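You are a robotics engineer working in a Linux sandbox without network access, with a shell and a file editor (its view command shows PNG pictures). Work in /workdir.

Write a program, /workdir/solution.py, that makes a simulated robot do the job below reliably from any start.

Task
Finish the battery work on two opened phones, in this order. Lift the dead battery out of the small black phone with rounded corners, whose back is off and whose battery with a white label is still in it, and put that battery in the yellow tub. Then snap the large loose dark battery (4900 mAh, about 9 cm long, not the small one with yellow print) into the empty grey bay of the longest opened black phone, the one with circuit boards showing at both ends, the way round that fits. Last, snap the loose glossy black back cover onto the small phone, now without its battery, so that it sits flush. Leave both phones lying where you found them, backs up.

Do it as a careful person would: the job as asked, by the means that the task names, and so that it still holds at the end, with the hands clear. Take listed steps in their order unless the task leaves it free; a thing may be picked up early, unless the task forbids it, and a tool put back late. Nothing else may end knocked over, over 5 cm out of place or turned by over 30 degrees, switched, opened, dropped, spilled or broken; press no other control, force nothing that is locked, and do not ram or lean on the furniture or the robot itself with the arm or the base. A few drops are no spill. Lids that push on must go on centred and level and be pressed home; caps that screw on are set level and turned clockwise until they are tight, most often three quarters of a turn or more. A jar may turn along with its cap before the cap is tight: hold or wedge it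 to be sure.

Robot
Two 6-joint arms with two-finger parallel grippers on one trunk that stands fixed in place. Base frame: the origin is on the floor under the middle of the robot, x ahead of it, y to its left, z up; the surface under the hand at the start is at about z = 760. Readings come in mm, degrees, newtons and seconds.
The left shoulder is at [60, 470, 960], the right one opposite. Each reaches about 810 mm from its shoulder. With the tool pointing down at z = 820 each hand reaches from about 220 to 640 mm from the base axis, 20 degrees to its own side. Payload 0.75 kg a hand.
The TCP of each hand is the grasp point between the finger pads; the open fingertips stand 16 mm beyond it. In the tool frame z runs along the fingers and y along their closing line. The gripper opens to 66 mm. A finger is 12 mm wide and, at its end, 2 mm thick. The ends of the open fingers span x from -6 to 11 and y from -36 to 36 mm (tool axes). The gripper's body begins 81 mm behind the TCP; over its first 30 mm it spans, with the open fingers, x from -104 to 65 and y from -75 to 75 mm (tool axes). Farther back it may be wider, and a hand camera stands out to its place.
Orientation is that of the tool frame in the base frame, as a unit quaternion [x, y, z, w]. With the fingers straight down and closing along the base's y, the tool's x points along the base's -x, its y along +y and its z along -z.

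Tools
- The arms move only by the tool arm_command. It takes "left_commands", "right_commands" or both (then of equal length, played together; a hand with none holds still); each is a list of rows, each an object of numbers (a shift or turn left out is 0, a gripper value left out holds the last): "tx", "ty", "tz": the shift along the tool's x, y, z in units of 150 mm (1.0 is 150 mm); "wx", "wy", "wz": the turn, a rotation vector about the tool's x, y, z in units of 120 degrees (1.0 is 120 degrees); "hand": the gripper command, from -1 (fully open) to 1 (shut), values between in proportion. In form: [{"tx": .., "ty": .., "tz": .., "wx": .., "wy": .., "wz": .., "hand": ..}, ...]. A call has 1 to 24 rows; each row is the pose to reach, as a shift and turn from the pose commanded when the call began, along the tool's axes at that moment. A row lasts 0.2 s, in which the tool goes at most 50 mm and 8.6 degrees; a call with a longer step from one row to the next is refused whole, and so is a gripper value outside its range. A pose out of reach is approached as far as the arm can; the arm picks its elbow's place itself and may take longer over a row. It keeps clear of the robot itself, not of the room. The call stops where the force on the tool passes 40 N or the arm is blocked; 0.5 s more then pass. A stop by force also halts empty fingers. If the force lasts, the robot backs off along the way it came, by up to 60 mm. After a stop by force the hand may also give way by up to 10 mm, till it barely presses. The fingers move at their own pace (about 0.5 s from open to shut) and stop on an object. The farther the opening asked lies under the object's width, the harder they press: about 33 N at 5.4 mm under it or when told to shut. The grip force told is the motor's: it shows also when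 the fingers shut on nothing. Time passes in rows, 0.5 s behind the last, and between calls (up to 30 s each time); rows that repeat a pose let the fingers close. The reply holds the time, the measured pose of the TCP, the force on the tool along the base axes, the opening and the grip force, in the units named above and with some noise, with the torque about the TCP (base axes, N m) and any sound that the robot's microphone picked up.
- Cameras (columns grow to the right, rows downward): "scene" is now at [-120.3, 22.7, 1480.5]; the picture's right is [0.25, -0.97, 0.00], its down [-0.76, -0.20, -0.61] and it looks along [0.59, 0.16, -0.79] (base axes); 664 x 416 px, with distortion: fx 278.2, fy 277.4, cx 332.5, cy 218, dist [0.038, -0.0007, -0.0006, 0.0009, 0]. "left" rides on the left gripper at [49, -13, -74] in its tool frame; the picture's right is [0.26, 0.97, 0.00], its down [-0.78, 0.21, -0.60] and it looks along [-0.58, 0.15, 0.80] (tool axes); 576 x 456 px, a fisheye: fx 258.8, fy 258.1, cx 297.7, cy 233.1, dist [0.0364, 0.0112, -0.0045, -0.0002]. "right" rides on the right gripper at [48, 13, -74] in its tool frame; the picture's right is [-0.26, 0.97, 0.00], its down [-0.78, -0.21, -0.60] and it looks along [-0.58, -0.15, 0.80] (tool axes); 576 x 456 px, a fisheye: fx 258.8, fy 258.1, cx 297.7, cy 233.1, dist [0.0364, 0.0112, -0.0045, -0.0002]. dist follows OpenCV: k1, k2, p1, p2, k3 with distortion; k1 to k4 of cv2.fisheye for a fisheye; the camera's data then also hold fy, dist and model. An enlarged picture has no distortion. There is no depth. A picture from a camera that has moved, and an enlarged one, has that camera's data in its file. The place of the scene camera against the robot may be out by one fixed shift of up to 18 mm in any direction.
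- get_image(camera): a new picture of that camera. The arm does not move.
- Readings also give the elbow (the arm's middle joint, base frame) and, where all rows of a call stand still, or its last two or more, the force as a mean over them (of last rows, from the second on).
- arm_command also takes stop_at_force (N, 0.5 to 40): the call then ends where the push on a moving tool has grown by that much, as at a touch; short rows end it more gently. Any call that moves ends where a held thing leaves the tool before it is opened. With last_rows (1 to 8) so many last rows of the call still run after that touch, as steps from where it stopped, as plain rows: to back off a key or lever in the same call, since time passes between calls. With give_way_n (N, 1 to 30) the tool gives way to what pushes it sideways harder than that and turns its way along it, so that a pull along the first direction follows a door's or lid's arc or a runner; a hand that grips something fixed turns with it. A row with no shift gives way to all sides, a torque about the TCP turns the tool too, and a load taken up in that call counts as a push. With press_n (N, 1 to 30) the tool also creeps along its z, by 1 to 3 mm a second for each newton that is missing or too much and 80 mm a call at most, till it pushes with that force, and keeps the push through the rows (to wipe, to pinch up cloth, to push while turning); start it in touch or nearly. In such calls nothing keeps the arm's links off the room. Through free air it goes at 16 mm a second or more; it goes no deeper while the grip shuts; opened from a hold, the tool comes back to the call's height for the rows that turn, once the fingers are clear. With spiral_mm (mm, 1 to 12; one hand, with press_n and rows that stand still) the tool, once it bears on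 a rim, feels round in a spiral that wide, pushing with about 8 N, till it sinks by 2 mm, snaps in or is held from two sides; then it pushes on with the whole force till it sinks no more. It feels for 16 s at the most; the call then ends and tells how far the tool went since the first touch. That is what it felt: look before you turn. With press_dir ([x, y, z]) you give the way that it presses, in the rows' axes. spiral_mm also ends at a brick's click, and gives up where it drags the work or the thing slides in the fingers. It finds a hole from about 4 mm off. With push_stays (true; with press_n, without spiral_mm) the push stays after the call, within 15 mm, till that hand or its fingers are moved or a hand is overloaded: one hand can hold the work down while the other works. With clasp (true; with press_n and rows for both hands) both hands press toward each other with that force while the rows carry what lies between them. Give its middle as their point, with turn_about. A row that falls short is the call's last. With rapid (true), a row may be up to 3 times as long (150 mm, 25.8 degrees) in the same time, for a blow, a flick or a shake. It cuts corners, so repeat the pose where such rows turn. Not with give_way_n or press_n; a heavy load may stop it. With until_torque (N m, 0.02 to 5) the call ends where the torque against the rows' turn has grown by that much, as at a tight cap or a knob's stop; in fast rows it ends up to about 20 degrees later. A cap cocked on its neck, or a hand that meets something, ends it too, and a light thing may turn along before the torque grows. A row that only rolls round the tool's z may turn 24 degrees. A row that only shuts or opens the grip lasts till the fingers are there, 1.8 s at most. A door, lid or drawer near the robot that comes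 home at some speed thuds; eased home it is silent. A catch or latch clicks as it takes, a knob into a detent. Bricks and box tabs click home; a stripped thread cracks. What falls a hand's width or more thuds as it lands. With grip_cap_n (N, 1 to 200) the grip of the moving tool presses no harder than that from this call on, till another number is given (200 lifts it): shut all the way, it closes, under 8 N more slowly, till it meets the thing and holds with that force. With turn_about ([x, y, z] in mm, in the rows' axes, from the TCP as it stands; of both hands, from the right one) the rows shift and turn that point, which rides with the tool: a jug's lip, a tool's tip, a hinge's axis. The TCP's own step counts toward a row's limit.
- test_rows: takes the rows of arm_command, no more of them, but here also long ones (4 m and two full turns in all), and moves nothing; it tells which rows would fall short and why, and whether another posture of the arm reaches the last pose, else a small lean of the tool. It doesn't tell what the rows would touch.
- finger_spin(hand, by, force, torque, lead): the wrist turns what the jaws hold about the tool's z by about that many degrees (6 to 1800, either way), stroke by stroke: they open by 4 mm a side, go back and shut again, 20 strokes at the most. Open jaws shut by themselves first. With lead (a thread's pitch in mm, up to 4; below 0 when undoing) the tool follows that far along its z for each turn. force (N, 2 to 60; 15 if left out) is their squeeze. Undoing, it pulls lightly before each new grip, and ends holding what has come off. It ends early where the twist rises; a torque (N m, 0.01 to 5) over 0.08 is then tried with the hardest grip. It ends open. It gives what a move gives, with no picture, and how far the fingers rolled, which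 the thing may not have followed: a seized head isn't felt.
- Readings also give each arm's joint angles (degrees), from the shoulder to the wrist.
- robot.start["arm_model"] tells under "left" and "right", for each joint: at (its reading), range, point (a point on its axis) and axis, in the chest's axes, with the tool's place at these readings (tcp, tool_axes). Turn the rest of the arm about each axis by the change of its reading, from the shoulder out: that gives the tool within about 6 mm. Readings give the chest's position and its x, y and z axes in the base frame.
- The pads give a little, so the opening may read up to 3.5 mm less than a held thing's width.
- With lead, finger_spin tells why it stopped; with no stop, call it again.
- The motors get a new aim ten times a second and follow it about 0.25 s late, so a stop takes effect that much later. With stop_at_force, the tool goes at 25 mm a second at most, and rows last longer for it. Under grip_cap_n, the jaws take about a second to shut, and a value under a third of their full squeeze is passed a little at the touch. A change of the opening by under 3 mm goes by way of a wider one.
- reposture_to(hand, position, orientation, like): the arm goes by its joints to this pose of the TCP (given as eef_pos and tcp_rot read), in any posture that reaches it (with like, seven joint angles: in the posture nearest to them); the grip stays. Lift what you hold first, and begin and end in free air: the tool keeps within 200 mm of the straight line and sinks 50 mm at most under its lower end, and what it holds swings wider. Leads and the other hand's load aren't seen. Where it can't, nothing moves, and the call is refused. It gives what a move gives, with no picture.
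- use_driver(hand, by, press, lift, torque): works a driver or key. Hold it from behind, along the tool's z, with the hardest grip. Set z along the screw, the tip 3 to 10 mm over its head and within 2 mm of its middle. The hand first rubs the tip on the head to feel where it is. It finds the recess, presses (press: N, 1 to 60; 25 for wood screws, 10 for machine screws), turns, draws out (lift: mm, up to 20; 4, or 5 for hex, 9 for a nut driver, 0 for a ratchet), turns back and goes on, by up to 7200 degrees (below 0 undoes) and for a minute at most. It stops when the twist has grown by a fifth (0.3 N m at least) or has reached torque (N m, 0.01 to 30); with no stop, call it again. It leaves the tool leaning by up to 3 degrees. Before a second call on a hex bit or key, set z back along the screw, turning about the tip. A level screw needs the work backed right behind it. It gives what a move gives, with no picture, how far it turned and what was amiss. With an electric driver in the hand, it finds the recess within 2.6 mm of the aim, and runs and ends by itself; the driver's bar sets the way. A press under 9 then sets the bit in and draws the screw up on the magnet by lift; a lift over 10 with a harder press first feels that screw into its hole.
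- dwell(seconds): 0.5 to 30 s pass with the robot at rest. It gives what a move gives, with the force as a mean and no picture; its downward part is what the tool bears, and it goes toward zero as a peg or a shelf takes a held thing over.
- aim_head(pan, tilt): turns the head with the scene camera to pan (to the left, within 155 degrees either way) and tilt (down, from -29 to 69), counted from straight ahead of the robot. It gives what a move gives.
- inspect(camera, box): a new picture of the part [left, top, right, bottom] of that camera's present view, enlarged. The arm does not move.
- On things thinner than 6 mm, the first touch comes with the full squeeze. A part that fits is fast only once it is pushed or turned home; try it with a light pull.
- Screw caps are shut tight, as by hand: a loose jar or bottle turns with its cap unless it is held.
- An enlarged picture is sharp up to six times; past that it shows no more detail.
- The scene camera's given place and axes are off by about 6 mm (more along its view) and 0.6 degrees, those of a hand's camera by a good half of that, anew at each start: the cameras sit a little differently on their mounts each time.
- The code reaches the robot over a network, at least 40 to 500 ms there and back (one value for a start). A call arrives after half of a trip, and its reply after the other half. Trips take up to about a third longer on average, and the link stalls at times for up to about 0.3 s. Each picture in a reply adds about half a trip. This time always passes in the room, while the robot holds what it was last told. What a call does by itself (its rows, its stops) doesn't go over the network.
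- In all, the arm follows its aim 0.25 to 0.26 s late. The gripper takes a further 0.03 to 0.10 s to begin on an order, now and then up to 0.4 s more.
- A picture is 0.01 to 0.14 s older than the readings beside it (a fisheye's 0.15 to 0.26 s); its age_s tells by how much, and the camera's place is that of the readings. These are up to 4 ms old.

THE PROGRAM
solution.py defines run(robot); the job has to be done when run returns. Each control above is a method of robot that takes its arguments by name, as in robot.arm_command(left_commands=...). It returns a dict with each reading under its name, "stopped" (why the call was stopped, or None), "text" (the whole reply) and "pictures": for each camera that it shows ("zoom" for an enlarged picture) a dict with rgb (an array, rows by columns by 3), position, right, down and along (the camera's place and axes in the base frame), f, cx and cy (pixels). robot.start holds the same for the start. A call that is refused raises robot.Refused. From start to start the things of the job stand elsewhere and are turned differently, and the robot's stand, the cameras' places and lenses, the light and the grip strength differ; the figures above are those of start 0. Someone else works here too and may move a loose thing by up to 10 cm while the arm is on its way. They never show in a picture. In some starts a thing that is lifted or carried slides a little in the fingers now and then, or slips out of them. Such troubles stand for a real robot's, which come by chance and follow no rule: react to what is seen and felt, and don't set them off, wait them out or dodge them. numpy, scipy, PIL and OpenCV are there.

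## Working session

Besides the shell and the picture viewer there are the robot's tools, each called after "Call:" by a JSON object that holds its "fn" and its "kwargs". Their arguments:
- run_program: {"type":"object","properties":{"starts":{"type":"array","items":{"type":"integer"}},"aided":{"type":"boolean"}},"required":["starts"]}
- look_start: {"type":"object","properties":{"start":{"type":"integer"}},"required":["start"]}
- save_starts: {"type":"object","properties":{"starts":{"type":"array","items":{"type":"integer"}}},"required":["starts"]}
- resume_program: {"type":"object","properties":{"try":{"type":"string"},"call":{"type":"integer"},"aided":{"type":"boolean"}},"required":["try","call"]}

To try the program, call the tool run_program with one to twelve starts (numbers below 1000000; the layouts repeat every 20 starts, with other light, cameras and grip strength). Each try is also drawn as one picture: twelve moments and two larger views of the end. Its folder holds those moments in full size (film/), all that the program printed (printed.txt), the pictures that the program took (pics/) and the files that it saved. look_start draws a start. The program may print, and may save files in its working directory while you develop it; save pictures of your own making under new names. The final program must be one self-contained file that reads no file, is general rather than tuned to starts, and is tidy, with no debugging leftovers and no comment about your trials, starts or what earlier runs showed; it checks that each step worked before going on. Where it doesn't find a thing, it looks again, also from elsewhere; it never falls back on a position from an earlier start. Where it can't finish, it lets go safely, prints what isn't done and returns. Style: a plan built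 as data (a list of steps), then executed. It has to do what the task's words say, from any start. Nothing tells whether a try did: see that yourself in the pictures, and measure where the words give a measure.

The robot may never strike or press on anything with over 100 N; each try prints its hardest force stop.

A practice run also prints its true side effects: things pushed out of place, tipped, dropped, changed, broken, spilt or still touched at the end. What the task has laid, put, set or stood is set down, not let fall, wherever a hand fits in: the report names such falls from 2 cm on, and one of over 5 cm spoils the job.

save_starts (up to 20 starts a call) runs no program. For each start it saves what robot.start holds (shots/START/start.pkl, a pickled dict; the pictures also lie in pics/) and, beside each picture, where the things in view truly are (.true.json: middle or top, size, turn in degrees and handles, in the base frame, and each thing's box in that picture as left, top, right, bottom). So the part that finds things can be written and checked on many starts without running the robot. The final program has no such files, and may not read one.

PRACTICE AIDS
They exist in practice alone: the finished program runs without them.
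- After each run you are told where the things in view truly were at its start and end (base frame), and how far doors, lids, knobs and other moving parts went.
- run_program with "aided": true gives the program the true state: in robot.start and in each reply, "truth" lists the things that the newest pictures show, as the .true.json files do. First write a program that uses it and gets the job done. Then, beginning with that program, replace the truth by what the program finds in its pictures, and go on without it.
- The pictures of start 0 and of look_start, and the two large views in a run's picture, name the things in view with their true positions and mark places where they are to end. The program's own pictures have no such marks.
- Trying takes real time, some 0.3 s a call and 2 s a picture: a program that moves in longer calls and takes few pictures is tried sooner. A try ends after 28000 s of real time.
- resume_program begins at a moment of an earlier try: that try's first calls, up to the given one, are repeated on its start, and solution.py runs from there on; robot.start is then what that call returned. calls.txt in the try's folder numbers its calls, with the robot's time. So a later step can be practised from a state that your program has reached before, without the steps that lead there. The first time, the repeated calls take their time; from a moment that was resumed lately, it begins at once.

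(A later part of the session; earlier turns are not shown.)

View /workdir/v/a.png

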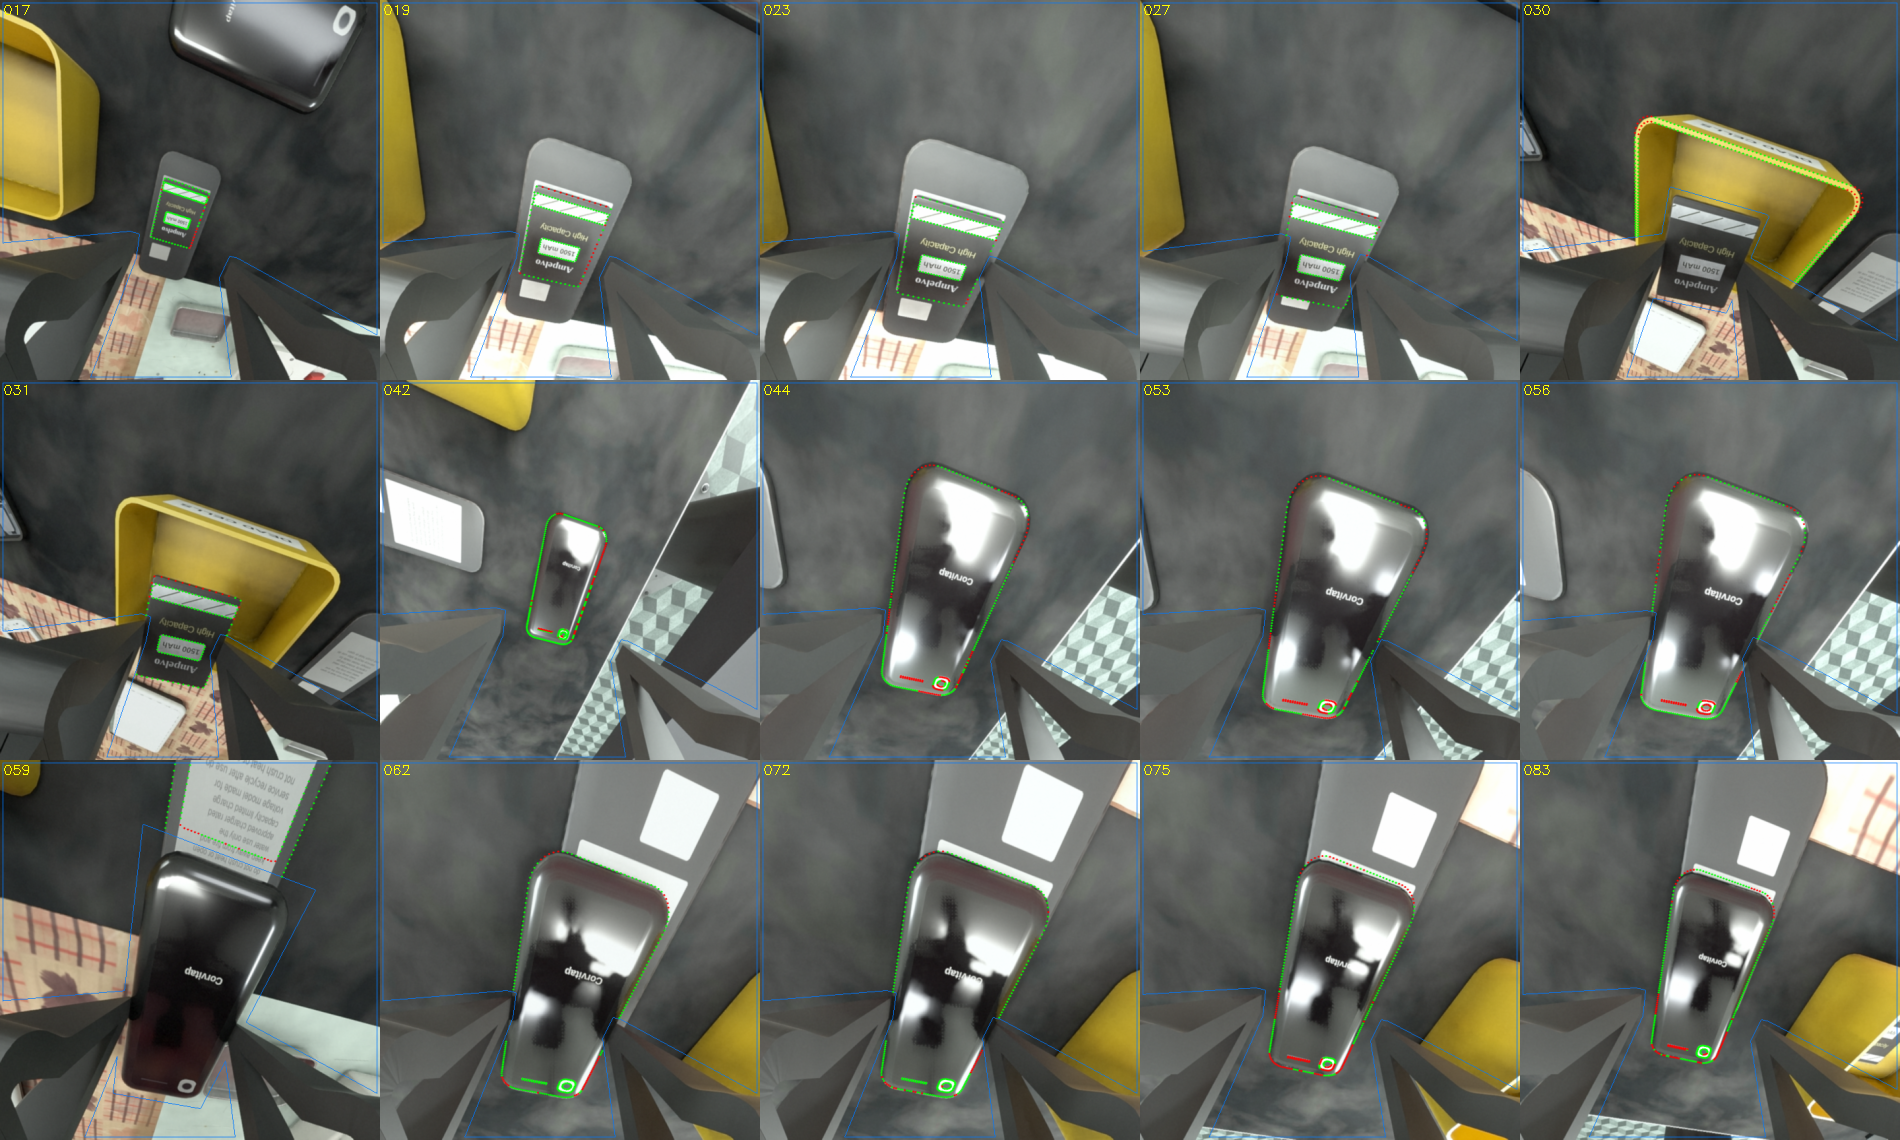

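```bash
cd /workdir && cat build.sh && wc -l src/*.py && cat src/a_head.py src/b_vision.py
```

```text
cd /workdir; cat src/*.py > core.py
   64 src/a_head.py
  193 src/b_vision.py
   53 src/c_things.py
   94 src/d_bench.py
  183 src/e_arm.py
   74 src/f_work.py
  661 total
"""Battery work on two opened phones."""
from copy import copy
from dataclasses import dataclass
from itertools import product

import cv2
import numpy as np
from numpy.linalg import inv, norm
from scipy import fft
from scipy.spatial.transform import Rotation

TABLE_Z = 760.0


class Trouble(Exception):
    """A step did not go as planned."""


# ---------------------------------------------------------------- poses (4 x 4, mm, degrees)

def pose(position=(0, 0, 0), turn=(0, 0, 0)):
    """The pose with this position and rotation vector."""
    matrix = np.eye(4)
    matrix[:3, :3] = Rotation.from_rotvec(turn, degrees=True).as_matrix()
    matrix[:3, 3] = position
    return matrix


def flat(x, y, z, yaw):
    return pose((x, y, z), (0, 0, yaw))


def turn_of(matrix):
    return Rotation.from_matrix(matrix[:3, :3]).as_rotvec(degrees=True)


def yaw_of(matrix):
    return np.degrees(np.arctan2(matrix[1, 0], matrix[0, 0]))


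def moved(matrix, step):
    """A pose shifted by step[:3] and turned on the spot by step[3:], both in the outer axes."""
    result = pose(turn=step[3:]) @ matrix
    result[:3, 3] = matrix[:3, 3] + step[:3]
    return result


def raised(matrix, height):
    return pose((0, 0, height)) @ matrix


def gap(goal, now):
    """The step that moved() needs to bring now to goal."""
    return np.r_[goal[:3, 3] - now[:3, 3], turn_of(goal[:3, :3] @ now[:3, :3].T)]


def carry(matrix, points):
    return points @ matrix[:3, :3].T + matrix[:3, 3]


def unit(vectors):
    return vectors / (norm(vectors, axis=-1, keepdims=True) + 1e-12)


# ---------------------------------------------------------------- pictures

def blur(image, sigma):
    return cv2.GaussianBlur(image, (0, 0), sigma)


def sample(image, pixels):
    pixels = np.clip(pixels, -1e4, 1e4).astype(np.float32)
    return cv2.remap(image, pixels[..., 0], pixels[..., 1], cv2.INTER_LINEAR, borderMode=cv2.BORDER_REPLICATE)


class View:
    """An enlarged picture. `told` is the camera's pose as read, `pose` the best estimate of the true one."""

    def __init__(self, picture):
        self.rgb = blur(np.asarray(picture["rgb"], np.float32).clip(0), 0.6)
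        self.f = picture["f"]
        self.centre = np.array([picture["cx"], picture["cy"]]) - 0.5
        axes = np.array([picture["right"], picture["down"], picture["along"]]).T
        self.told = self.pose = pose(picture["position"], turn_of(axes))
        self.open = np.zeros(self.rgb.shape[:2], np.uint8)
        self.open[4:-4, 4:-4] = 1

    def project(self, points):
        local = carry(inv(self.pose), points)
        return self.f * local[..., :2] / np.maximum(local[..., 2:], 1.0) + self.centre

    def shows(self, pixels):
        index = np.clip(np.round(pixels), 0, np.array(self.open.shape[::-1]) - 1).astype(int)
        return self.open[index[..., 1], index[..., 0]] > 0

    def slid(self, at, rise):
        """A pose slid along the line of sight till it lies higher by `rise`."""
        sight = at[:3, 3] - self.pose[:3, 3]
        return pose(sight * rise / sight[2]) @ at

    def without(self, solids):
        """The same view, blind where these solids (each given by its corners) show in it."""
        rest = copy(self)
        rest.open = self.open.copy()
        for corners in solids:
            pixels = np.round(self.project(corners).clip(-2e4, 2e4)).astype(np.int32)
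            cv2.fillConvexPoly(rest.open, cv2.convexHull(pixels), 0)
        return rest


def stitch(tiles):
    """One picture from overlapping enlarged pictures of a camera that stood still."""
    f = np.mean([tile["f"] for tile in tiles])
    corners = [(np.array([(0, 0), tile["rgb"].shape[1::-1]]) - (tile["cx"] - 0.5, tile["cy"] - 0.5)) * f / tile["f"]
               for tile in tiles]
    low, high = np.min(corners, axis=(0, 1)), np.max(corners, axis=(0, 1))
    size = tuple(int(v) for v in high - low)
    total, weight = np.zeros((*size[::-1], 3), np.float32), np.zeros(size[::-1], np.float32)
    for tile, corner in zip(tiles, corners):
        warp = np.c_[np.eye(2) * f / tile["f"], corner[0] - low]
        ramps = [np.minimum(np.arange(n), np.arange(n)[::-1]).clip(2, 30) - 2 for n in tile["rgb"].shape[:2]]
        share = cv2.warpAffine(np.outer(*ramps).astype(np.float32), warp, size)
        image = cv2.warpAffine(tile["rgb"].astype(np.float32), warp, size, flags=cv2.INTER_CUBIC)
        both = (share > 0) & (weight > 0)
        if both.any():
            image *= np.median((total[both].sum(1) / weight[both] + 1) / (image[both].sum(1) + 1))
        total += image * share[..., None]
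        weight += share
    rgb = total / np.maximum(weight, 1e-6)[..., None]
    return dict(tiles[0], f=f, cx=0.5 - low[0], cy=0.5 - low[1], rgb=rgb)


# ---------------------------------------------------------------- edge models

LIGHTER, DARKER, EITHER = 1, -1, 0      # the inside of an outline against its outside


def outline(x, y, z, width, length, corner, shade, bulge=0.0, spacing=1.5):
    """Points round a level rounded rectangle, as rows of place (3), direction (3), shade and bulge.

    The bulge is the radius of a rounded side, whose silhouette depends on the line of sight.
    """
    points, normals = [], []
    for side in range(4):
        out = np.round([np.cos(side * np.pi / 2), np.sin(side * np.pi / 2)])
        along = np.array([-out[1], out[0]])
        reach, half = np.roll([width / 2, length / 2], side)
        half -= corner
        count = int(np.ceil(2 * half / spacing - 0.8))
        for share in (np.arange(count) + 0.5) / max(count, 1):
            points.append(out * reach + along * half * (2 * share - 1))
            normals.append(out)
        count = int(corner * np.pi / 2 / spacing)
        for angle in (np.arange(count) + 0.5) / max(count, 1) * np.pi / 2:
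            normals.append(out * np.cos(angle) + along * np.sin(angle))
            points.append(out * (reach - corner) + along * half + normals[-1] * corner)
    return np.array([(x + p[0], y + p[1], z, -n[1], n[0], 0, shade, bulge) for p, n in zip(points, normals)])


def edge_points(view, edges, at):
    """Places and directions of a model's edges as this view sees them."""
    points, directions = carry(at, edges[:, :3]), edges[:, 3:6] @ at[:3, :3].T
    grazing = unit(np.cross(points - view.pose[:3, 3], directions))
    return points + edges[:, 7:] * (grazing - np.cross(directions, at[:3, 2])), directions


def match_edges(view, edges, at, reach):
    """Looks up to `reach` pixels across each model edge for an edge in the picture.

    Gives the points, the pixels per mm of their shifts, the misses in pixels, the weights and which are in view.
    """
    points, directions = edge_points(view, edges, at)
    pixels = view.project(points)
    along = unit(view.project(points + 0.1 * directions) - pixels)
    across = np.c_[-along[:, 1], along[:, 0]]
    offsets = np.arange(-reach - 1, reach + 1.01, 0.5)
    line = pixels[:, None] + across[:, None] * offsets[:, None]
    profile = np.mean([sample(view.rgb, line + along[:, None] * side) for side in (-1.5, 0, 1.5)], axis=0)
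    fall = (profile[:, :-2] - profile[:, 2:]) / np.sqrt(profile.mean(axis=(1, 2), keepdims=True) + 10)
    fall = np.where(edges[:, 6:7] == EITHER, np.sqrt((fall ** 2).mean(2)), fall.mean(2) * edges[:, 6:7])
    before, here, after, offsets = fall[:, :-2], fall[:, 1:-1], fall[:, 2:], offsets[2:-2]
    merit = ((here >= before) & (here > after)) * np.sqrt(here.clip(0)) * np.exp(-0.7 * (offsets / reach) ** 2)
    best = np.arange(len(points)), merit.argmax(1)
    before, here, after = before[best], here[best], after[best]
    miss = offsets[best[1]] + (0.25 * (before - after) / np.minimum(before - 2 * here + after, -1e-6)).clip(-1, 1)
    seen = view.shows(line[:, 0]) & view.shows(line[:, -1])
    weight = (seen & (merit[best] > 0)) * here ** 4 / (here ** 4 + 0.2 ** 4)
    gain = np.stack([((view.project(points + 0.1 * axis) - pixels) * across).sum(1) * 10 for axis in np.eye(3)], 1)
    return points, gain, miss, weight, seen


def pose_gain(points, gain, centre):
    """Pixels per mm and degree of a step of the whole model about `centre`."""
    return np.c_[gain, np.radians(np.cross(points - centre, gain))]


def robust_step(gain, miss, weight, width, stiffness, strain=0.0):
    """The step that best explains the misses, ignoring those far beyond `width`, against springs to the guess."""
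    step = np.zeros(gain.shape[1])
    for scale in (3, 2, 1, 1):
        trust = weight / (1 + ((miss - gain @ step) / (width * scale)) ** 2) ** 2
        step = np.linalg.solve((gain.T * trust) @ gain + np.diag(stiffness),
                               gain.T @ (trust * miss) - stiffness * strain)
    return step


LYING = np.array([30, 30, 1e-3, 1e-3, 1e-3, 30])      # how far a guess may be out, in mm and degrees


def agreement(view, edges, at):
    """The share of a model's edges in view that the picture bears out."""
    _, _, miss, weight, seen = match_edges(view, edges, at, 3)
    return (weight * (np.abs(miss) < 0.9)).sum() / max(seen.sum(), 0.4 * len(edges))


def fit(view, edges, guess, play=LYING, reaches=(6, 4, 2.5, 2)):
    """The pose near `guess` that lays a model's edges on the picture's, and how well they agree."""
    at = guess
    for reach in reaches:
        points, gain, miss, weight, _ = match_edges(view, edges, at, reach)
        at = moved(at, robust_step(pose_gain(points, gain, at[:3, 3]), miss, weight, reach / 3,
                                   1 / np.square(play), gap(at, guess)))
    return at, agreement(view, edges, at)


def search(view, edges, area, floor=TABLE_Z, rises=(0,), cell=1.25):
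    """Looks for a model lying anywhere in area (x from, x to, y from, y to), at one of `rises` over the floor."""
    level = edges[:, 2].mean()
    x, y = np.mgrid[area[0]:area[1]:cell, area[2]:area[3]:cell]
    pixels = view.project(np.dstack([x, y, np.full(x.shape, floor + level)]))
    top = sample(np.sqrt(blur(view.rgb.mean(2), 0.8) + 10), pixels)
    slope = (np.gradient(top, axis=0) + 1j * np.gradient(top, axis=1)) * view.shows(pixels)
    size = np.abs(slope) + 1e-9
    strength = size ** 2 / (size ** 2 + 0.1 ** 2 + blur(size, 3) ** 2)
    shape = [fft.next_fast_len(n + 40) for n in top.shape]
    soft = np.exp(-2 * np.pi ** 2 * np.add.outer(fft.fftfreq(shape[0]) ** 2, fft.fftfreq(shape[1]) ** 2) * 0.7)
    spectra = [(fft.fft2(strength * (slope / size) ** n, shape) * soft).astype(np.complex64) for n in (1, 2)]
    sight = np.array([x.mean(), y.mean(), floor]) - view.pose[:3, 3]
    best, best_yaw = np.zeros(top.shape, np.float32), np.zeros(top.shape)
    for yaw in range(0, 360, 3):
        turn = flat(0, 0, -level, yaw)
        points, inward = carry(turn, edges[:, :3]), edges[:, 3:6] @ turn[:3, :3].T @ (1j, -1, 0)
        cells = tuple((np.round((points[:, :2] - points[:, 2:] * sight[:2] / sight[2]) / cell).astype(int) % shape).T)
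        total = 0
        for spectrum, value in zip(spectra, (2 * inward * edges[:, 6], inward ** 2 * (edges[:, 6] == EITHER))):
            stamp = np.zeros(shape, np.complex64)
            np.add.at(stamp, cells, value)
            total = total + spectrum * fft.fft2(stamp).conj()
        score = fft.ifft2(total).real[:top.shape[0], :top.shape[1]]
        best_yaw[score > best] = yaw
        best = np.maximum(best, score)
    peaks = np.argsort(-best * (best == cv2.dilate(best, np.ones((5, 5)))), axis=None)[:16]
    guesses = [flat(x.flat[i], y.flat[i], floor, best_yaw.flat[i]) for i in peaks]
    return max((fit(view, edges, view.slid(guess, rise)) for guess in guesses for rise in rises),
               key=lambda found: found[1])
```

```bash
cd /workdir && cat src/c_things.py src/d_bench.py
```

```text
# ---------------------------------------------------------------- the things of the job

@dataclass(frozen=True, eq=False)
class Thing:
    """Its frame lies in the middle of its underside: x across it, y toward its head, z up."""
    name: str
    size: tuple
    edges: np.ndarray

    def corners(self, at, margin=2.0):
        width, length, height = self.size
        box = product((-width / 2 - margin, width / 2 + margin), (-length / 2 - margin, length / 2 + margin),
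                      (0, height))
        return carry(at, np.array(list(box)))


SMALL_PHONE = Thing("small phone", (56, 121, 4.2), np.vstack([
    outline(0, 0, 3.6, 55.2, 120.1, 11.9, EITHER),
    outline(8.1, 30.1, 4.1, 20.3, 16.3, 1.6, LIGHTER),         # card holder
    outline(0, -12, 4.3, 44.2, 58.2, 1.5, LIGHTER)]))          # battery bed
DEAD_BATTERY = Thing("dead battery", (42, 55, 4.2), np.vstack([
    outline(0, 0, 4.0, 42, 55, 2, EITHER, spacing=3),
    outline(0, 4.0, 4.2, 24.2, 10.2, 0.5, LIGHTER),            # label
    outline(0, -21, 4.2, 41, 6.2, 0.5, LIGHTER)]))             # hatched band
COVER = Thing("back cover", (57, 122, 6), np.vstack([
    outline(0, 0, 0.9, 56.1, 121, 12.1, EITHER, bulge=3.6),
    outline(-14.8, 45.3, 6, 10.7, 12.2, 3.9, LIGHTER, spacing=1),     # camera ring
    outline(-15, 45.35, 6, 5.9, 5.9, 2.95, DARKER, spacing=1),
    outline(6.4, 46.35, 6, 17, 1.1, 0, LIGHTER)]))             # speaker slit
NEW_BATTERY = Thing("large battery", (62, 88, 4.5), np.vstack([
    outline(0, 0, 4.4, 62.2, 88.3, 2.8, EITHER),
    outline(-11.1, -38, 4.6, 10.85, 12.3, 0.5, LIGHTER, spacing=1),   # contact tab
    outline(3, -10, 4.4, 9.54, 9.54, 4.77, LIGHTER, spacing=1),       # printed symbols
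    outline(-25, -13, 4.4, 5.3, 5.3, 2.65, LIGHTER, spacing=1),
    outline(15.15, 28, 4.4, 5.7, 5.7, 2, LIGHTER, spacing=1)]))
LONG_PHONE = Thing("long phone", (74, 163, 7.6), np.vstack([
    outline(0, 0, 7.6, 74.2, 163.3, 9.4, EITHER, spacing=3),   # rim
    outline(0, 0, 7.5, 69.85, 158.9, 7.5, EITHER, spacing=3),
    outline(-2, -11, 3, 62.85, 88.7, 2.7, LIGHTER, spacing=2),  # bay
    outline(0, -68.1, 5, 65.2, 19.1, 3.3, LIGHTER, spacing=2),  # lower board and its parts
    outline(-21, -66, 7.1, 17.2, 13.3, 2.3, LIGHTER),
    outline(-3, -71, 7.5, 10.2, 8.3, 1.6, LIGHTER),
    outline(-14, 72, 7.5, 15.3, 8.3, 2.2, LIGHTER),            # parts of the main board
    outline(-24, 39, 7.4, 12.2, 6.2, 0.5, LIGHTER),
    outline(3, 61, 7.25, 11.3, 12.35, 2.9, LIGHTER),
    outline(3, 40, 7.2, 7.2, 11.35, 2.3, LIGHTER),
    outline(-5, 39, 7.3, 3.9, 9.2, 1.6, LIGHTER),
    outline(20.1, 36, 6.7, 11.1, 4.2, 0.5, LIGHTER)]))
TUB = Thing("yellow tub", (120, 90, 60), np.vstack([
    outline(0, 0, 60, 120, 90, 10, EITHER, spacing=2),
    outline(0, 0, 60, 116, 86, 8, EITHER, spacing=2)]))


# ---------------------------------------------------------------- where a camera truly is

def level_camera(view, places):
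    """Corrects the height and tilt of the scene camera so that the things show in their known sizes."""
    places = dict(places)
    for reach in (4, 3, 2, 2):
        gains, misses, weights = [], [], []
        for n, (thing, at) in enumerate(places.items()):
            points, gain, miss, weight, _ = match_edges(view, thing.edges, at, reach)
            full = np.zeros((len(miss), 3 + 3 * len(places)))
            full[:, :3] = -pose_gain(points, gain, view.pose[:3, 3])[:, 2:5]
            full[:, 3 * n + 3:3 * n + 6] = pose_gain(points, gain, at[:3, 3])[:, (0, 1, 5)]
            gains.append(full), misses.append(miss), weights.append(weight)
        stiffness = np.r_[1e-4, 0.05, 0.05, np.full(3 * len(places), 1e-6)]
        steps = robust_step(np.vstack(gains), np.concatenate(misses), np.concatenate(weights), reach / 3, stiffness)
        view.pose = moved(view.pose, np.r_[0, 0, steps[:3], 0])
        for thing, (x, y, yaw) in zip(places, steps[3:].reshape(-1, 3)):
            places[thing] = moved(places[thing], np.array([x, y, 0, 0, 0, yaw]))
    return places


class Bench:
    """A top view of the bench's grain, 1 mm a cell, from which a hand camera tells its true pose."""
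    GROUND = np.dstack([*np.mgrid[50.:800, -700.:600], np.full((750, 1300), TABLE_Z)])

    def __init__(self, view):
        self.map, self.known = self.grain(view, self.GROUND)

    @staticmethod
    def grain(view, ground, allowed=True):
        """The fine pattern of the surface, freed of light and shade, and where it is seen."""
        pixels = view.project(ground)
        seen = view.shows(pixels) & allowed
        mask = seen.astype(np.float32)

        def mean(image, sigma):
            return blur(image * mask, sigma) / (blur(mask, sigma) + 1e-6)

        top = sample(np.log(blur(view.rgb.mean(2), 0.6) + 30), pixels)
        detail = (mean(top, 0.9) - mean(top, 3)) * mask
        return detail / np.sqrt(mean(detail ** 2, 3) + 0.006 ** 2), seen

    def window(self, view):
        height = view.pose[2, 3] - TABLE_Z
        middle = carry(view.pose, np.array([0, -0.35, 0.94]) * height) - self.GROUND[0, 0]
        radius = np.clip(1.15 * height, 130, 230)
        return tuple(slice(max(int(c - radius), 0), max(int(c + radius), 50)) for c in middle[:2])

    def match_patches(self, view, reach, half=16):
        """The camera's rough pose, from patches of grain found up to `reach` mm from where they were expected."""
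        window = self.window(view)
        ground = self.GROUND[window]
        grain, seen = self.grain(view, ground)
        grain, known = blur(grain, 1.0), blur(self.map[window], 1.0)
        pairs = []
        for i, j in product(*(range(half, n - half, 14) for n in grain.shape)):
            patch = np.s_[i - half:i + half + 1, j - half:j + half + 1]
            if seen[patch].mean() > 0.8 and grain[patch].std() > 0.15:
                i0, j0 = max(i - half - reach, 0), max(j - half - reach, 0)
                near = known[i0:i + half + reach + 1, j0:j + half + reach + 1]
                _, score, _, (dj, di) = cv2.minMaxLoc(cv2.matchTemplate(near, grain[patch], cv2.TM_CCOEFF_NORMED))
                if 0.55 < score < 0.9999:
                    pairs.append((ground[i, j], ground[i0 + di + half, j0 + dj + half]))
        if len(pairs) < 10:
            return view.pose
        expected, found = np.array(pairs).transpose(1, 0, 2)
        good = cv2.findHomography(expected[:, :2], found[:, :2], cv2.RANSAC, 1.5, maxIters=4000)[1].ravel() > 0
        if good.sum() < 10:
            return view.pose
        back = inv(view.pose)
        rays = carry(back, expected[good])
        _, turn, shift = cv2.solvePnP(found[good], rays[:, :2] / rays[:, 2:], np.eye(3), None,
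                                      np.radians(turn_of(back)), back[:3, 3].copy(), True)
        return inv(pose(shift.ravel(), np.degrees(turn.ravel())))

    def align(self, view):
        """The camera's exact pose, from a rough one, and the area in mm2 over which the grain agrees."""
        window = self.window(view)
        ground, known = self.GROUND[window], self.map[window]
        for _ in range(12):
            grain, seen = self.grain(view, ground, self.known[window])
            likeness = blur(grain * known, 4) / np.sqrt(blur(grain ** 2, 4) * blur(known ** 2 * seen, 4) + 1e-3)
            use = (cv2.erode(seen.astype(np.uint8), np.ones((7, 7))) > 0) & (likeness > 0.6)
            points, sight = ground[use], ground[use] - view.pose[:3, 3]
            slope = np.stack([part[use] for part in np.gradient((grain + known) / 2)], 1)
            gain = pose_gain(points, np.c_[slope, -(slope * sight[:, :2]).sum(1) / sight[:, 2]], view.pose[:3, 3])
            weight = (likeness[use] - 0.6) / (1.1 - likeness[use]) * unit(sight)[:, 2] ** 2
            step = np.linalg.solve((gain.T * weight) @ gain + 0.01 * np.eye(6), gain.T @ (weight * (grain - known)[use]))
            view.pose = moved(view.pose, step)
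            if np.abs(step).max() < 0.02:
                break
        return view.pose, (likeness[use] > 0.8).sum()
```

```bash
cd /workdir && cat src/e_arm.py src/f_work.py
```

```text
# ---------------------------------------------------------------- the hands

TIP = pose((2.5, 0, 16), (0, 180, 0))     # between the fingertips: x away from the camera, z up the fingers


def finger_edges(opening):
    """The outlines of both fingertips as their camera sees them, in the form that outline() gives."""
    rows = []
    for side in (1, -1):
        corners = (np.array([(-7.7, 7.85, 14), (-5, 1.38, 0), (-5, -0.21, 0), (5, -0.21, 0), (10.44, 1.25, 16)])
                   + (0, opening / 2, 0)) * (1, side, 1)
        for a, b, count in zip(corners, corners[1:], (14, 1, 12, 14)):
            rows += [(*point, *unit(b - a) * side, DARKER, 0) for point in np.linspace(a, b, count + 2)[1:-1]]
    return np.array(rows)


def finger_solids(opening):
    corners = np.array([(-7, -1.5, -1), (7, -1.5, -1), (-7, 3, -1), (-21, 37, 70), (31, 3, 70), (-21, 3, 70)])
    return [(corners + (0, opening / 2, 0)) * (1, side, 1) for side in (1, -1)]


def find_fingers(view, opening):
    """How the fingertips, seen against something bright, lie off their place in a view posed in the tip frame."""
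    edges = finger_edges(opening)
    shifts = np.mgrid[-13:14, -13:14, -14:15:2].reshape(3, -1).T
    pixels = view.project(edges[:, :3] + shifts[:, None])
    across = unit(view.project(edges[:, :3] + edges[:, 3:6]) - view.project(edges[:, :3]))[:, ::-1] * (-3, 3)
    image = blur(np.log(view.rgb[..., 0] + 20), 3)
    contrast = (sample(image, pixels + across) - sample(image, pixels - across)).sum(1)
    return fit(view, edges, pose(shifts[contrast.argmax()]), np.array([50, 50, 50, 1, 1, 1]), (12, 8, 5, 3, 3))


class Arm:
    """One soft arm. A joint rests `sag` plus or minus `slack` degrees short of its command; both are learnt as it goes."""
    JOINTS = [0, 1, 3, 4, 5, 6]
    SLACK = np.array([0.15, 1.1, 0.35, 0.1, 0.25, 0.15])
    GIVE = np.array([0, 0.22, 0.25, 0, 0, 0])       # degrees per N m
    SCATTER = np.array([0.08, 0.15, 0.25, 0.12, 0.25, 0.12])

    def __init__(self, robot, side):
        self.robot, self.side = robot, side
        model = robot.start["arm_model"][side]
        self.zero, self.pivots, axes = (np.array(model[key])[self.JOINTS] for key in ("at", "point", "axis"))
        self.axes = unit(axes)
        self.chest = pose(robot.start["chest position"], turn_of(np.array(robot.start["chest axes"]).T))
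        self.zero_tip = pose(model["tcp"], turn_of(np.array(model["tool_axes"]).T)) @ TIP
        self.heard = ""
        self.read(robot.start)
        self.command = flat(*self.reading[:3, 3], 0)
        self.mount = inv(self.reading) @ View(robot.start["pictures"][side]).told
        self.error = np.zeros(6)                # from the tip as read to the true tip
        self.sag, self.slack = np.zeros(6), self.SLACK.copy()
        self.doubt = np.array([np.diag([0.2, (0.2 * slack) ** 2]) for slack in self.SLACK])

    def read(self, reply):
        side = self.side
        angles = np.array(reply[side + "_joint angles"])[self.JOINTS]
        tip, rates = self.forward(angles)
        self.angles = angles + np.linalg.pinv(rates[:3]) @ (reply[side + "_eef_pos"] - (tip @ inv(TIP))[:3, 3])
        self.reading = self.forward(self.angles)[0]
        self.opening = reply[side + "_gripper_width"]
        self.force = np.array(reply[side + "_contact_force"])
        self.heard += "".join(line for line in reply["text"].splitlines() if line.startswith("heard"))

    @property
    def tip(self):
        return moved(self.reading, self.error)

    def forward(self, angles):
        """The tip's pose at these joint angles, and its step for a degree of each joint."""
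        link, pivots, axes = self.chest, [], []
        for pivot, axis, angle in zip(self.pivots, self.axes, angles - self.zero):
            pivots.append(carry(link, pivot))
            axes.append(link[:3, :3] @ axis)
            link = link @ pose(pivot, axis * angle)
            link[:3, 3] -= link[:3, :3] @ pivot
        tip = link @ self.zero_tip
        return tip, np.c_[np.radians(np.cross(axes, tip[:3, 3] - pivots)), axes].T

    def solve(self, reading, angles):
        """The joint angles near `angles` at which the tip reads so."""
        for _ in range(40):
            tip, rates = self.forward(angles)
            step = np.linalg.solve(rates.T @ rates + 1e-4 * np.eye(6), rates.T @ gap(reading, tip))
            angles = angles + step / max(1, np.abs(step).max() / 20)
            if np.abs(step).max() < 0.01:
                return angles
        raise Trouble(f"the {self.side} hand cannot reach {reading[:3, 3].round()}")

    def leaning(self, goal, reach=575.0):
        """The pose leant about the tip, toward the shoulder, as far as it takes to keep the wrist within `reach`."""
        shoulder, wrist = carry(self.chest, self.pivots[1]), carry(inv(self.zero_tip), self.pivots[4])
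        axis = unit(np.cross(goal[:3, 3] - shoulder, (0, 0, 1)))
        for angle in range(35):
            leant = moved(goal, np.r_[0, 0, 0, axis * angle])
            if norm(carry(moved(leant, -self.error), wrist) - shoulder) < reach:
                return leant
        raise Trouble(f"the {self.side} hand cannot reach {goal[:3, 3].round()}")

    def send(self, aims, **options):
        """Commands these joint angles, a row each, and gives the last reply."""
        poses = [self.command]
        for aim in aims:
            last = poses[-1]
            step = gap(self.forward(aim)[0], last)
            parts = int(max(norm(step[:3]) / 46, norm(step[3:]) / 8.4)) + 1
            poses += [moved(last, step * (n + 1) / parts) for n in range(parts)]
        for first in range(1, len(poses), 24):
            steps = [TIP @ inv(self.command) @ at @ inv(TIP) for at in poses[first:first + 24]]
            rows = [dict(zip(("tx", "ty", "tz", "wx", "wy", "wz"), np.r_[step[:3, 3] / 150, turn_of(step) / 120].tolist()))
                    for step in steps]
            reply = self.robot.arm_command(**{self.side + "_commands": rows}, **options)
            self.read(reply)
            self.command = poses[first + len(rows) - 1]
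            if reply["stopped"]:
                self.command = self.forward(self.angles + self.sag)[0]
                self.doubt[:, 0, 0] += 1
                raise Trouble(f"the {self.side} hand was stopped: {reply['stopped']}")
        return reply

    def move(self, goal, pace=25.0):
        """Takes the true tip straight to `goal`, leading each joint by its slack, and lets the joints rest there."""
        start, step = self.tip, gap(goal, self.tip)
        end = self.solve(moved(goal, -self.error), self.angles)
        end[5] = (end[5] + 180) % 360 - 180
        sweep = np.abs(end - self.angles)
        count = int(max(norm(step[:3]) / pace, np.sqrt(norm(step[:3]) * 10 / pace), (sweep[0] + sweep[5]) / 6)) + 1
        path = [self.angles]
        for share in (1 - np.cos(np.arange(1, count + 1) * np.pi / count)) / 2:
            path.append(self.solve(moved(moved(start, step * share), -self.error), path[-1]))
            path[-1][5] = path[0][5] + (end[5] - path[0][5]) * share
        ways = np.sign(np.diff(path, axis=0)) * (np.ptp(path, axis=0) > 0.02)
        aims = path[1:] + self.sag + ways * self.slack
        self.send([*aims, aims[-1], aims[-1], aims[-1], end + self.sag])
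        self.learn(aims[-1] - self.angles, ways[-1], self.angles - path[0])

    def nudge(self, goal, within):
        """A small correction, made by as few joints as will do, since each joint that moves adds its scatter."""
        miss, rates = gap(goal, self.tip) / within, self.forward(self.angles)[1] / within[:, None]
        choices = []
        for used in product((0, 1), repeat=6):
            step = np.linalg.pinv(rates * used) @ miss * used
            choices.append((norm(miss - rates @ step) ** 2 + 0.3 * norm(rates * used * self.SCATTER) ** 2 + 0.1 * step @ step, step))
        step = min(choices, key=lambda choice: choice[0])[1]
        before, rest = self.angles, self.angles + step + self.sag
        aim = rest + np.sign(step) * self.slack
        self.send([aim, aim, aim, rest])
        self.learn(aim - self.angles, np.sign(step), self.angles - before)

    def settle(self, goal, within, tries=8):
        """Nudges the tip till it is off `goal` by no more than `within` (mm and degrees, base axes)."""
        for _ in range(tries):
            if np.all(np.abs(gap(goal, self.tip)) < 1.4 * within):
                return True
            self.nudge(goal, within)
        return False

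    def bear(self, force, rows=3):
        """Bears straight down with about this force on what the hand touches, and eases off again."""
        rates = self.forward(self.angles)[1]
        rest, down = self.angles + self.sag, np.linalg.solve(rates, (0, 0, -1, 0, 0, 0))
        push = np.sign(down) * self.slack * (0, 1, 0, 0, 0, 0) - self.GIVE * np.degrees(rates[2]) * force / 1000
        return self.send([rest + push * share for share in (*np.linspace(0, 1, rows + 1)[1:], 1, 1, 1)])

    def learn(self, leads, ways, travel):
        """Updates each joint's sag and slack (a Kalman filter) from how far it stayed behind its command."""
        self.doubt += np.diag([0.01 ** 2 + (0.01 * norm(travel[:3])) ** 2, (0.0005 * norm(travel[:3])) ** 2])
        for n, (lead, way) in enumerate(zip(leads, ways)):
            surprise = lead - self.sag[n] - way * self.slack[n]
            if way * travel[n] > 0.05 or way * surprise > 0:
                spread = self.doubt[n] @ (1, way)
                gain = spread / (spread @ (1, way) + self.SCATTER[n] ** 2)
                self.sag[n] += gain[0] * surprise
                self.slack[n] = np.clip(self.slack[n] + gain[1] * surprise, 0, 2.5 * self.SLACK[n])
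                self.doubt[n] -= np.outer(gain, spread)

    def grip(self, opening, **options):
        row = {"hand": float(np.clip(1 - opening / 33, -1, 1))}
        reply = self.robot.arm_command(**{self.side + "_commands": [row, row]}, **options)
        self.read(reply)
        return reply


# ---------------------------------------------------------------- the work

AREA = (130, 640, -560, 400)
THINGS = (TUB, DEAD_BATTERY, LONG_PHONE, SMALL_PHONE, NEW_BATTERY, COVER)
HAND_BOX = {"left": [140, 10, 470, 310], "right": [125, 10, 455, 310]}


class Worker:
    def __init__(self, robot):
        self.robot = robot
        self.arms = {side: Arm(robot, side) for side in ("left", "right")}
        self.places, self.bench = {}, None
        self.held = {}

    def park(self, arm, lean=0):
        arm.move(pose((330, 390 if arm.side == "left" else -390, TABLE_Z + 280), (0, -lean, 0)))

    def panorama(self, pan=-4, tilt=54):
        self.robot.aim_head(pan=pan, tilt=tilt)
        whole = self.robot.get_image(camera="scene")["pictures"]["scene"]
        size = np.array(whole["rgb"].shape[1::-1]) * whole["f"] / 1500
        tiles = []
        for place in product((-0.85, 0, 0.85), (-0.42, 0.42)):
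            middle = (whole["cx"], whole["cy"]) + size * place
            box = np.r_[middle - size / 2, middle + size / 2].round().astype(int).tolist()
            tiles.append(self.robot.inspect(camera="scene", box=box)["pictures"]["zoom"])
        return View(stitch(tiles))

    def survey(self):
        for arm in self.arms.values():
            self.calibrate(arm)
        view = self.panorama()
        self.places = first_places(view)
        self.bench = Bench(view.without([thing.corners(at, 4) for thing, at in self.places.items()]))

    def look(self, arm, reach=25):
        view = View(self.robot.inspect(camera=arm.side, box=HAND_BOX[arm.side])["pictures"]["zoom"])
        view.pose = arm.mount
        view = view.without(finger_solids(arm.opening))
        clear = view.without([thing.corners(at, 4) for thing, at in self.held.items()])
        clear.pose = arm.tip @ arm.mount
        solids = [thing.corners(at, 4) for thing, at in self.places.items() if thing not in self.held]
        for distance in (reach, 8):
            clear.pose = self.bench.match_patches(clear.without(solids), distance)
        view.pose, view.area = self.bench.align(clear.without(solids))
        if view.area < 1500:
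            raise Trouble(f"the {arm.side} camera does not know the bench")
        arm.error = gap(view.pose @ inv(arm.mount), arm.reading)
        return view

    def calibrate(self, arm):
        arm.grip(40)
        for lean in (21, 28, 15, 36):
            self.park(arm, lean)
            view = View(self.robot.inspect(camera=arm.side, box=[190, 110, 406, 300])["pictures"]["zoom"])
            view.pose = arm.mount
            at, score = find_fingers(view, arm.opening)
            if score > 0.8:
                arm.mount = inv(at) @ arm.mount
                return
        raise Trouble(f"the {arm.side} camera does not see its fingertips")


def first_places(view):
    rough = {thing: search(view, thing.edges, AREA, rises=(-24, -12, 0, 12, 24)) for thing in THINGS[:-1]}
    print([(t.name, round(r[1], 2).item()) for t, r in rough.items()])
    sure = {thing: at for thing, (at, score) in rough.items() if score > 0.6}
    rise = np.mean([at[2, 3] for at in sure.values()]) - TABLE_Z
    view.pose = raised(view.pose, -rise)
    sure = {thing: view.slid(raised(at, -rise), TABLE_Z + 4.2 * (thing is DEAD_BATTERY) - at[2, 3] + rise) for thing, at in sure.items()}
    places = level_camera(view, sure)
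    places[COVER], score = search(view.without([t.corners(at) for t, at in places.items()]), COVER.edges, AREA)
    print(score, gap(view.pose, view.told))
    return places
```

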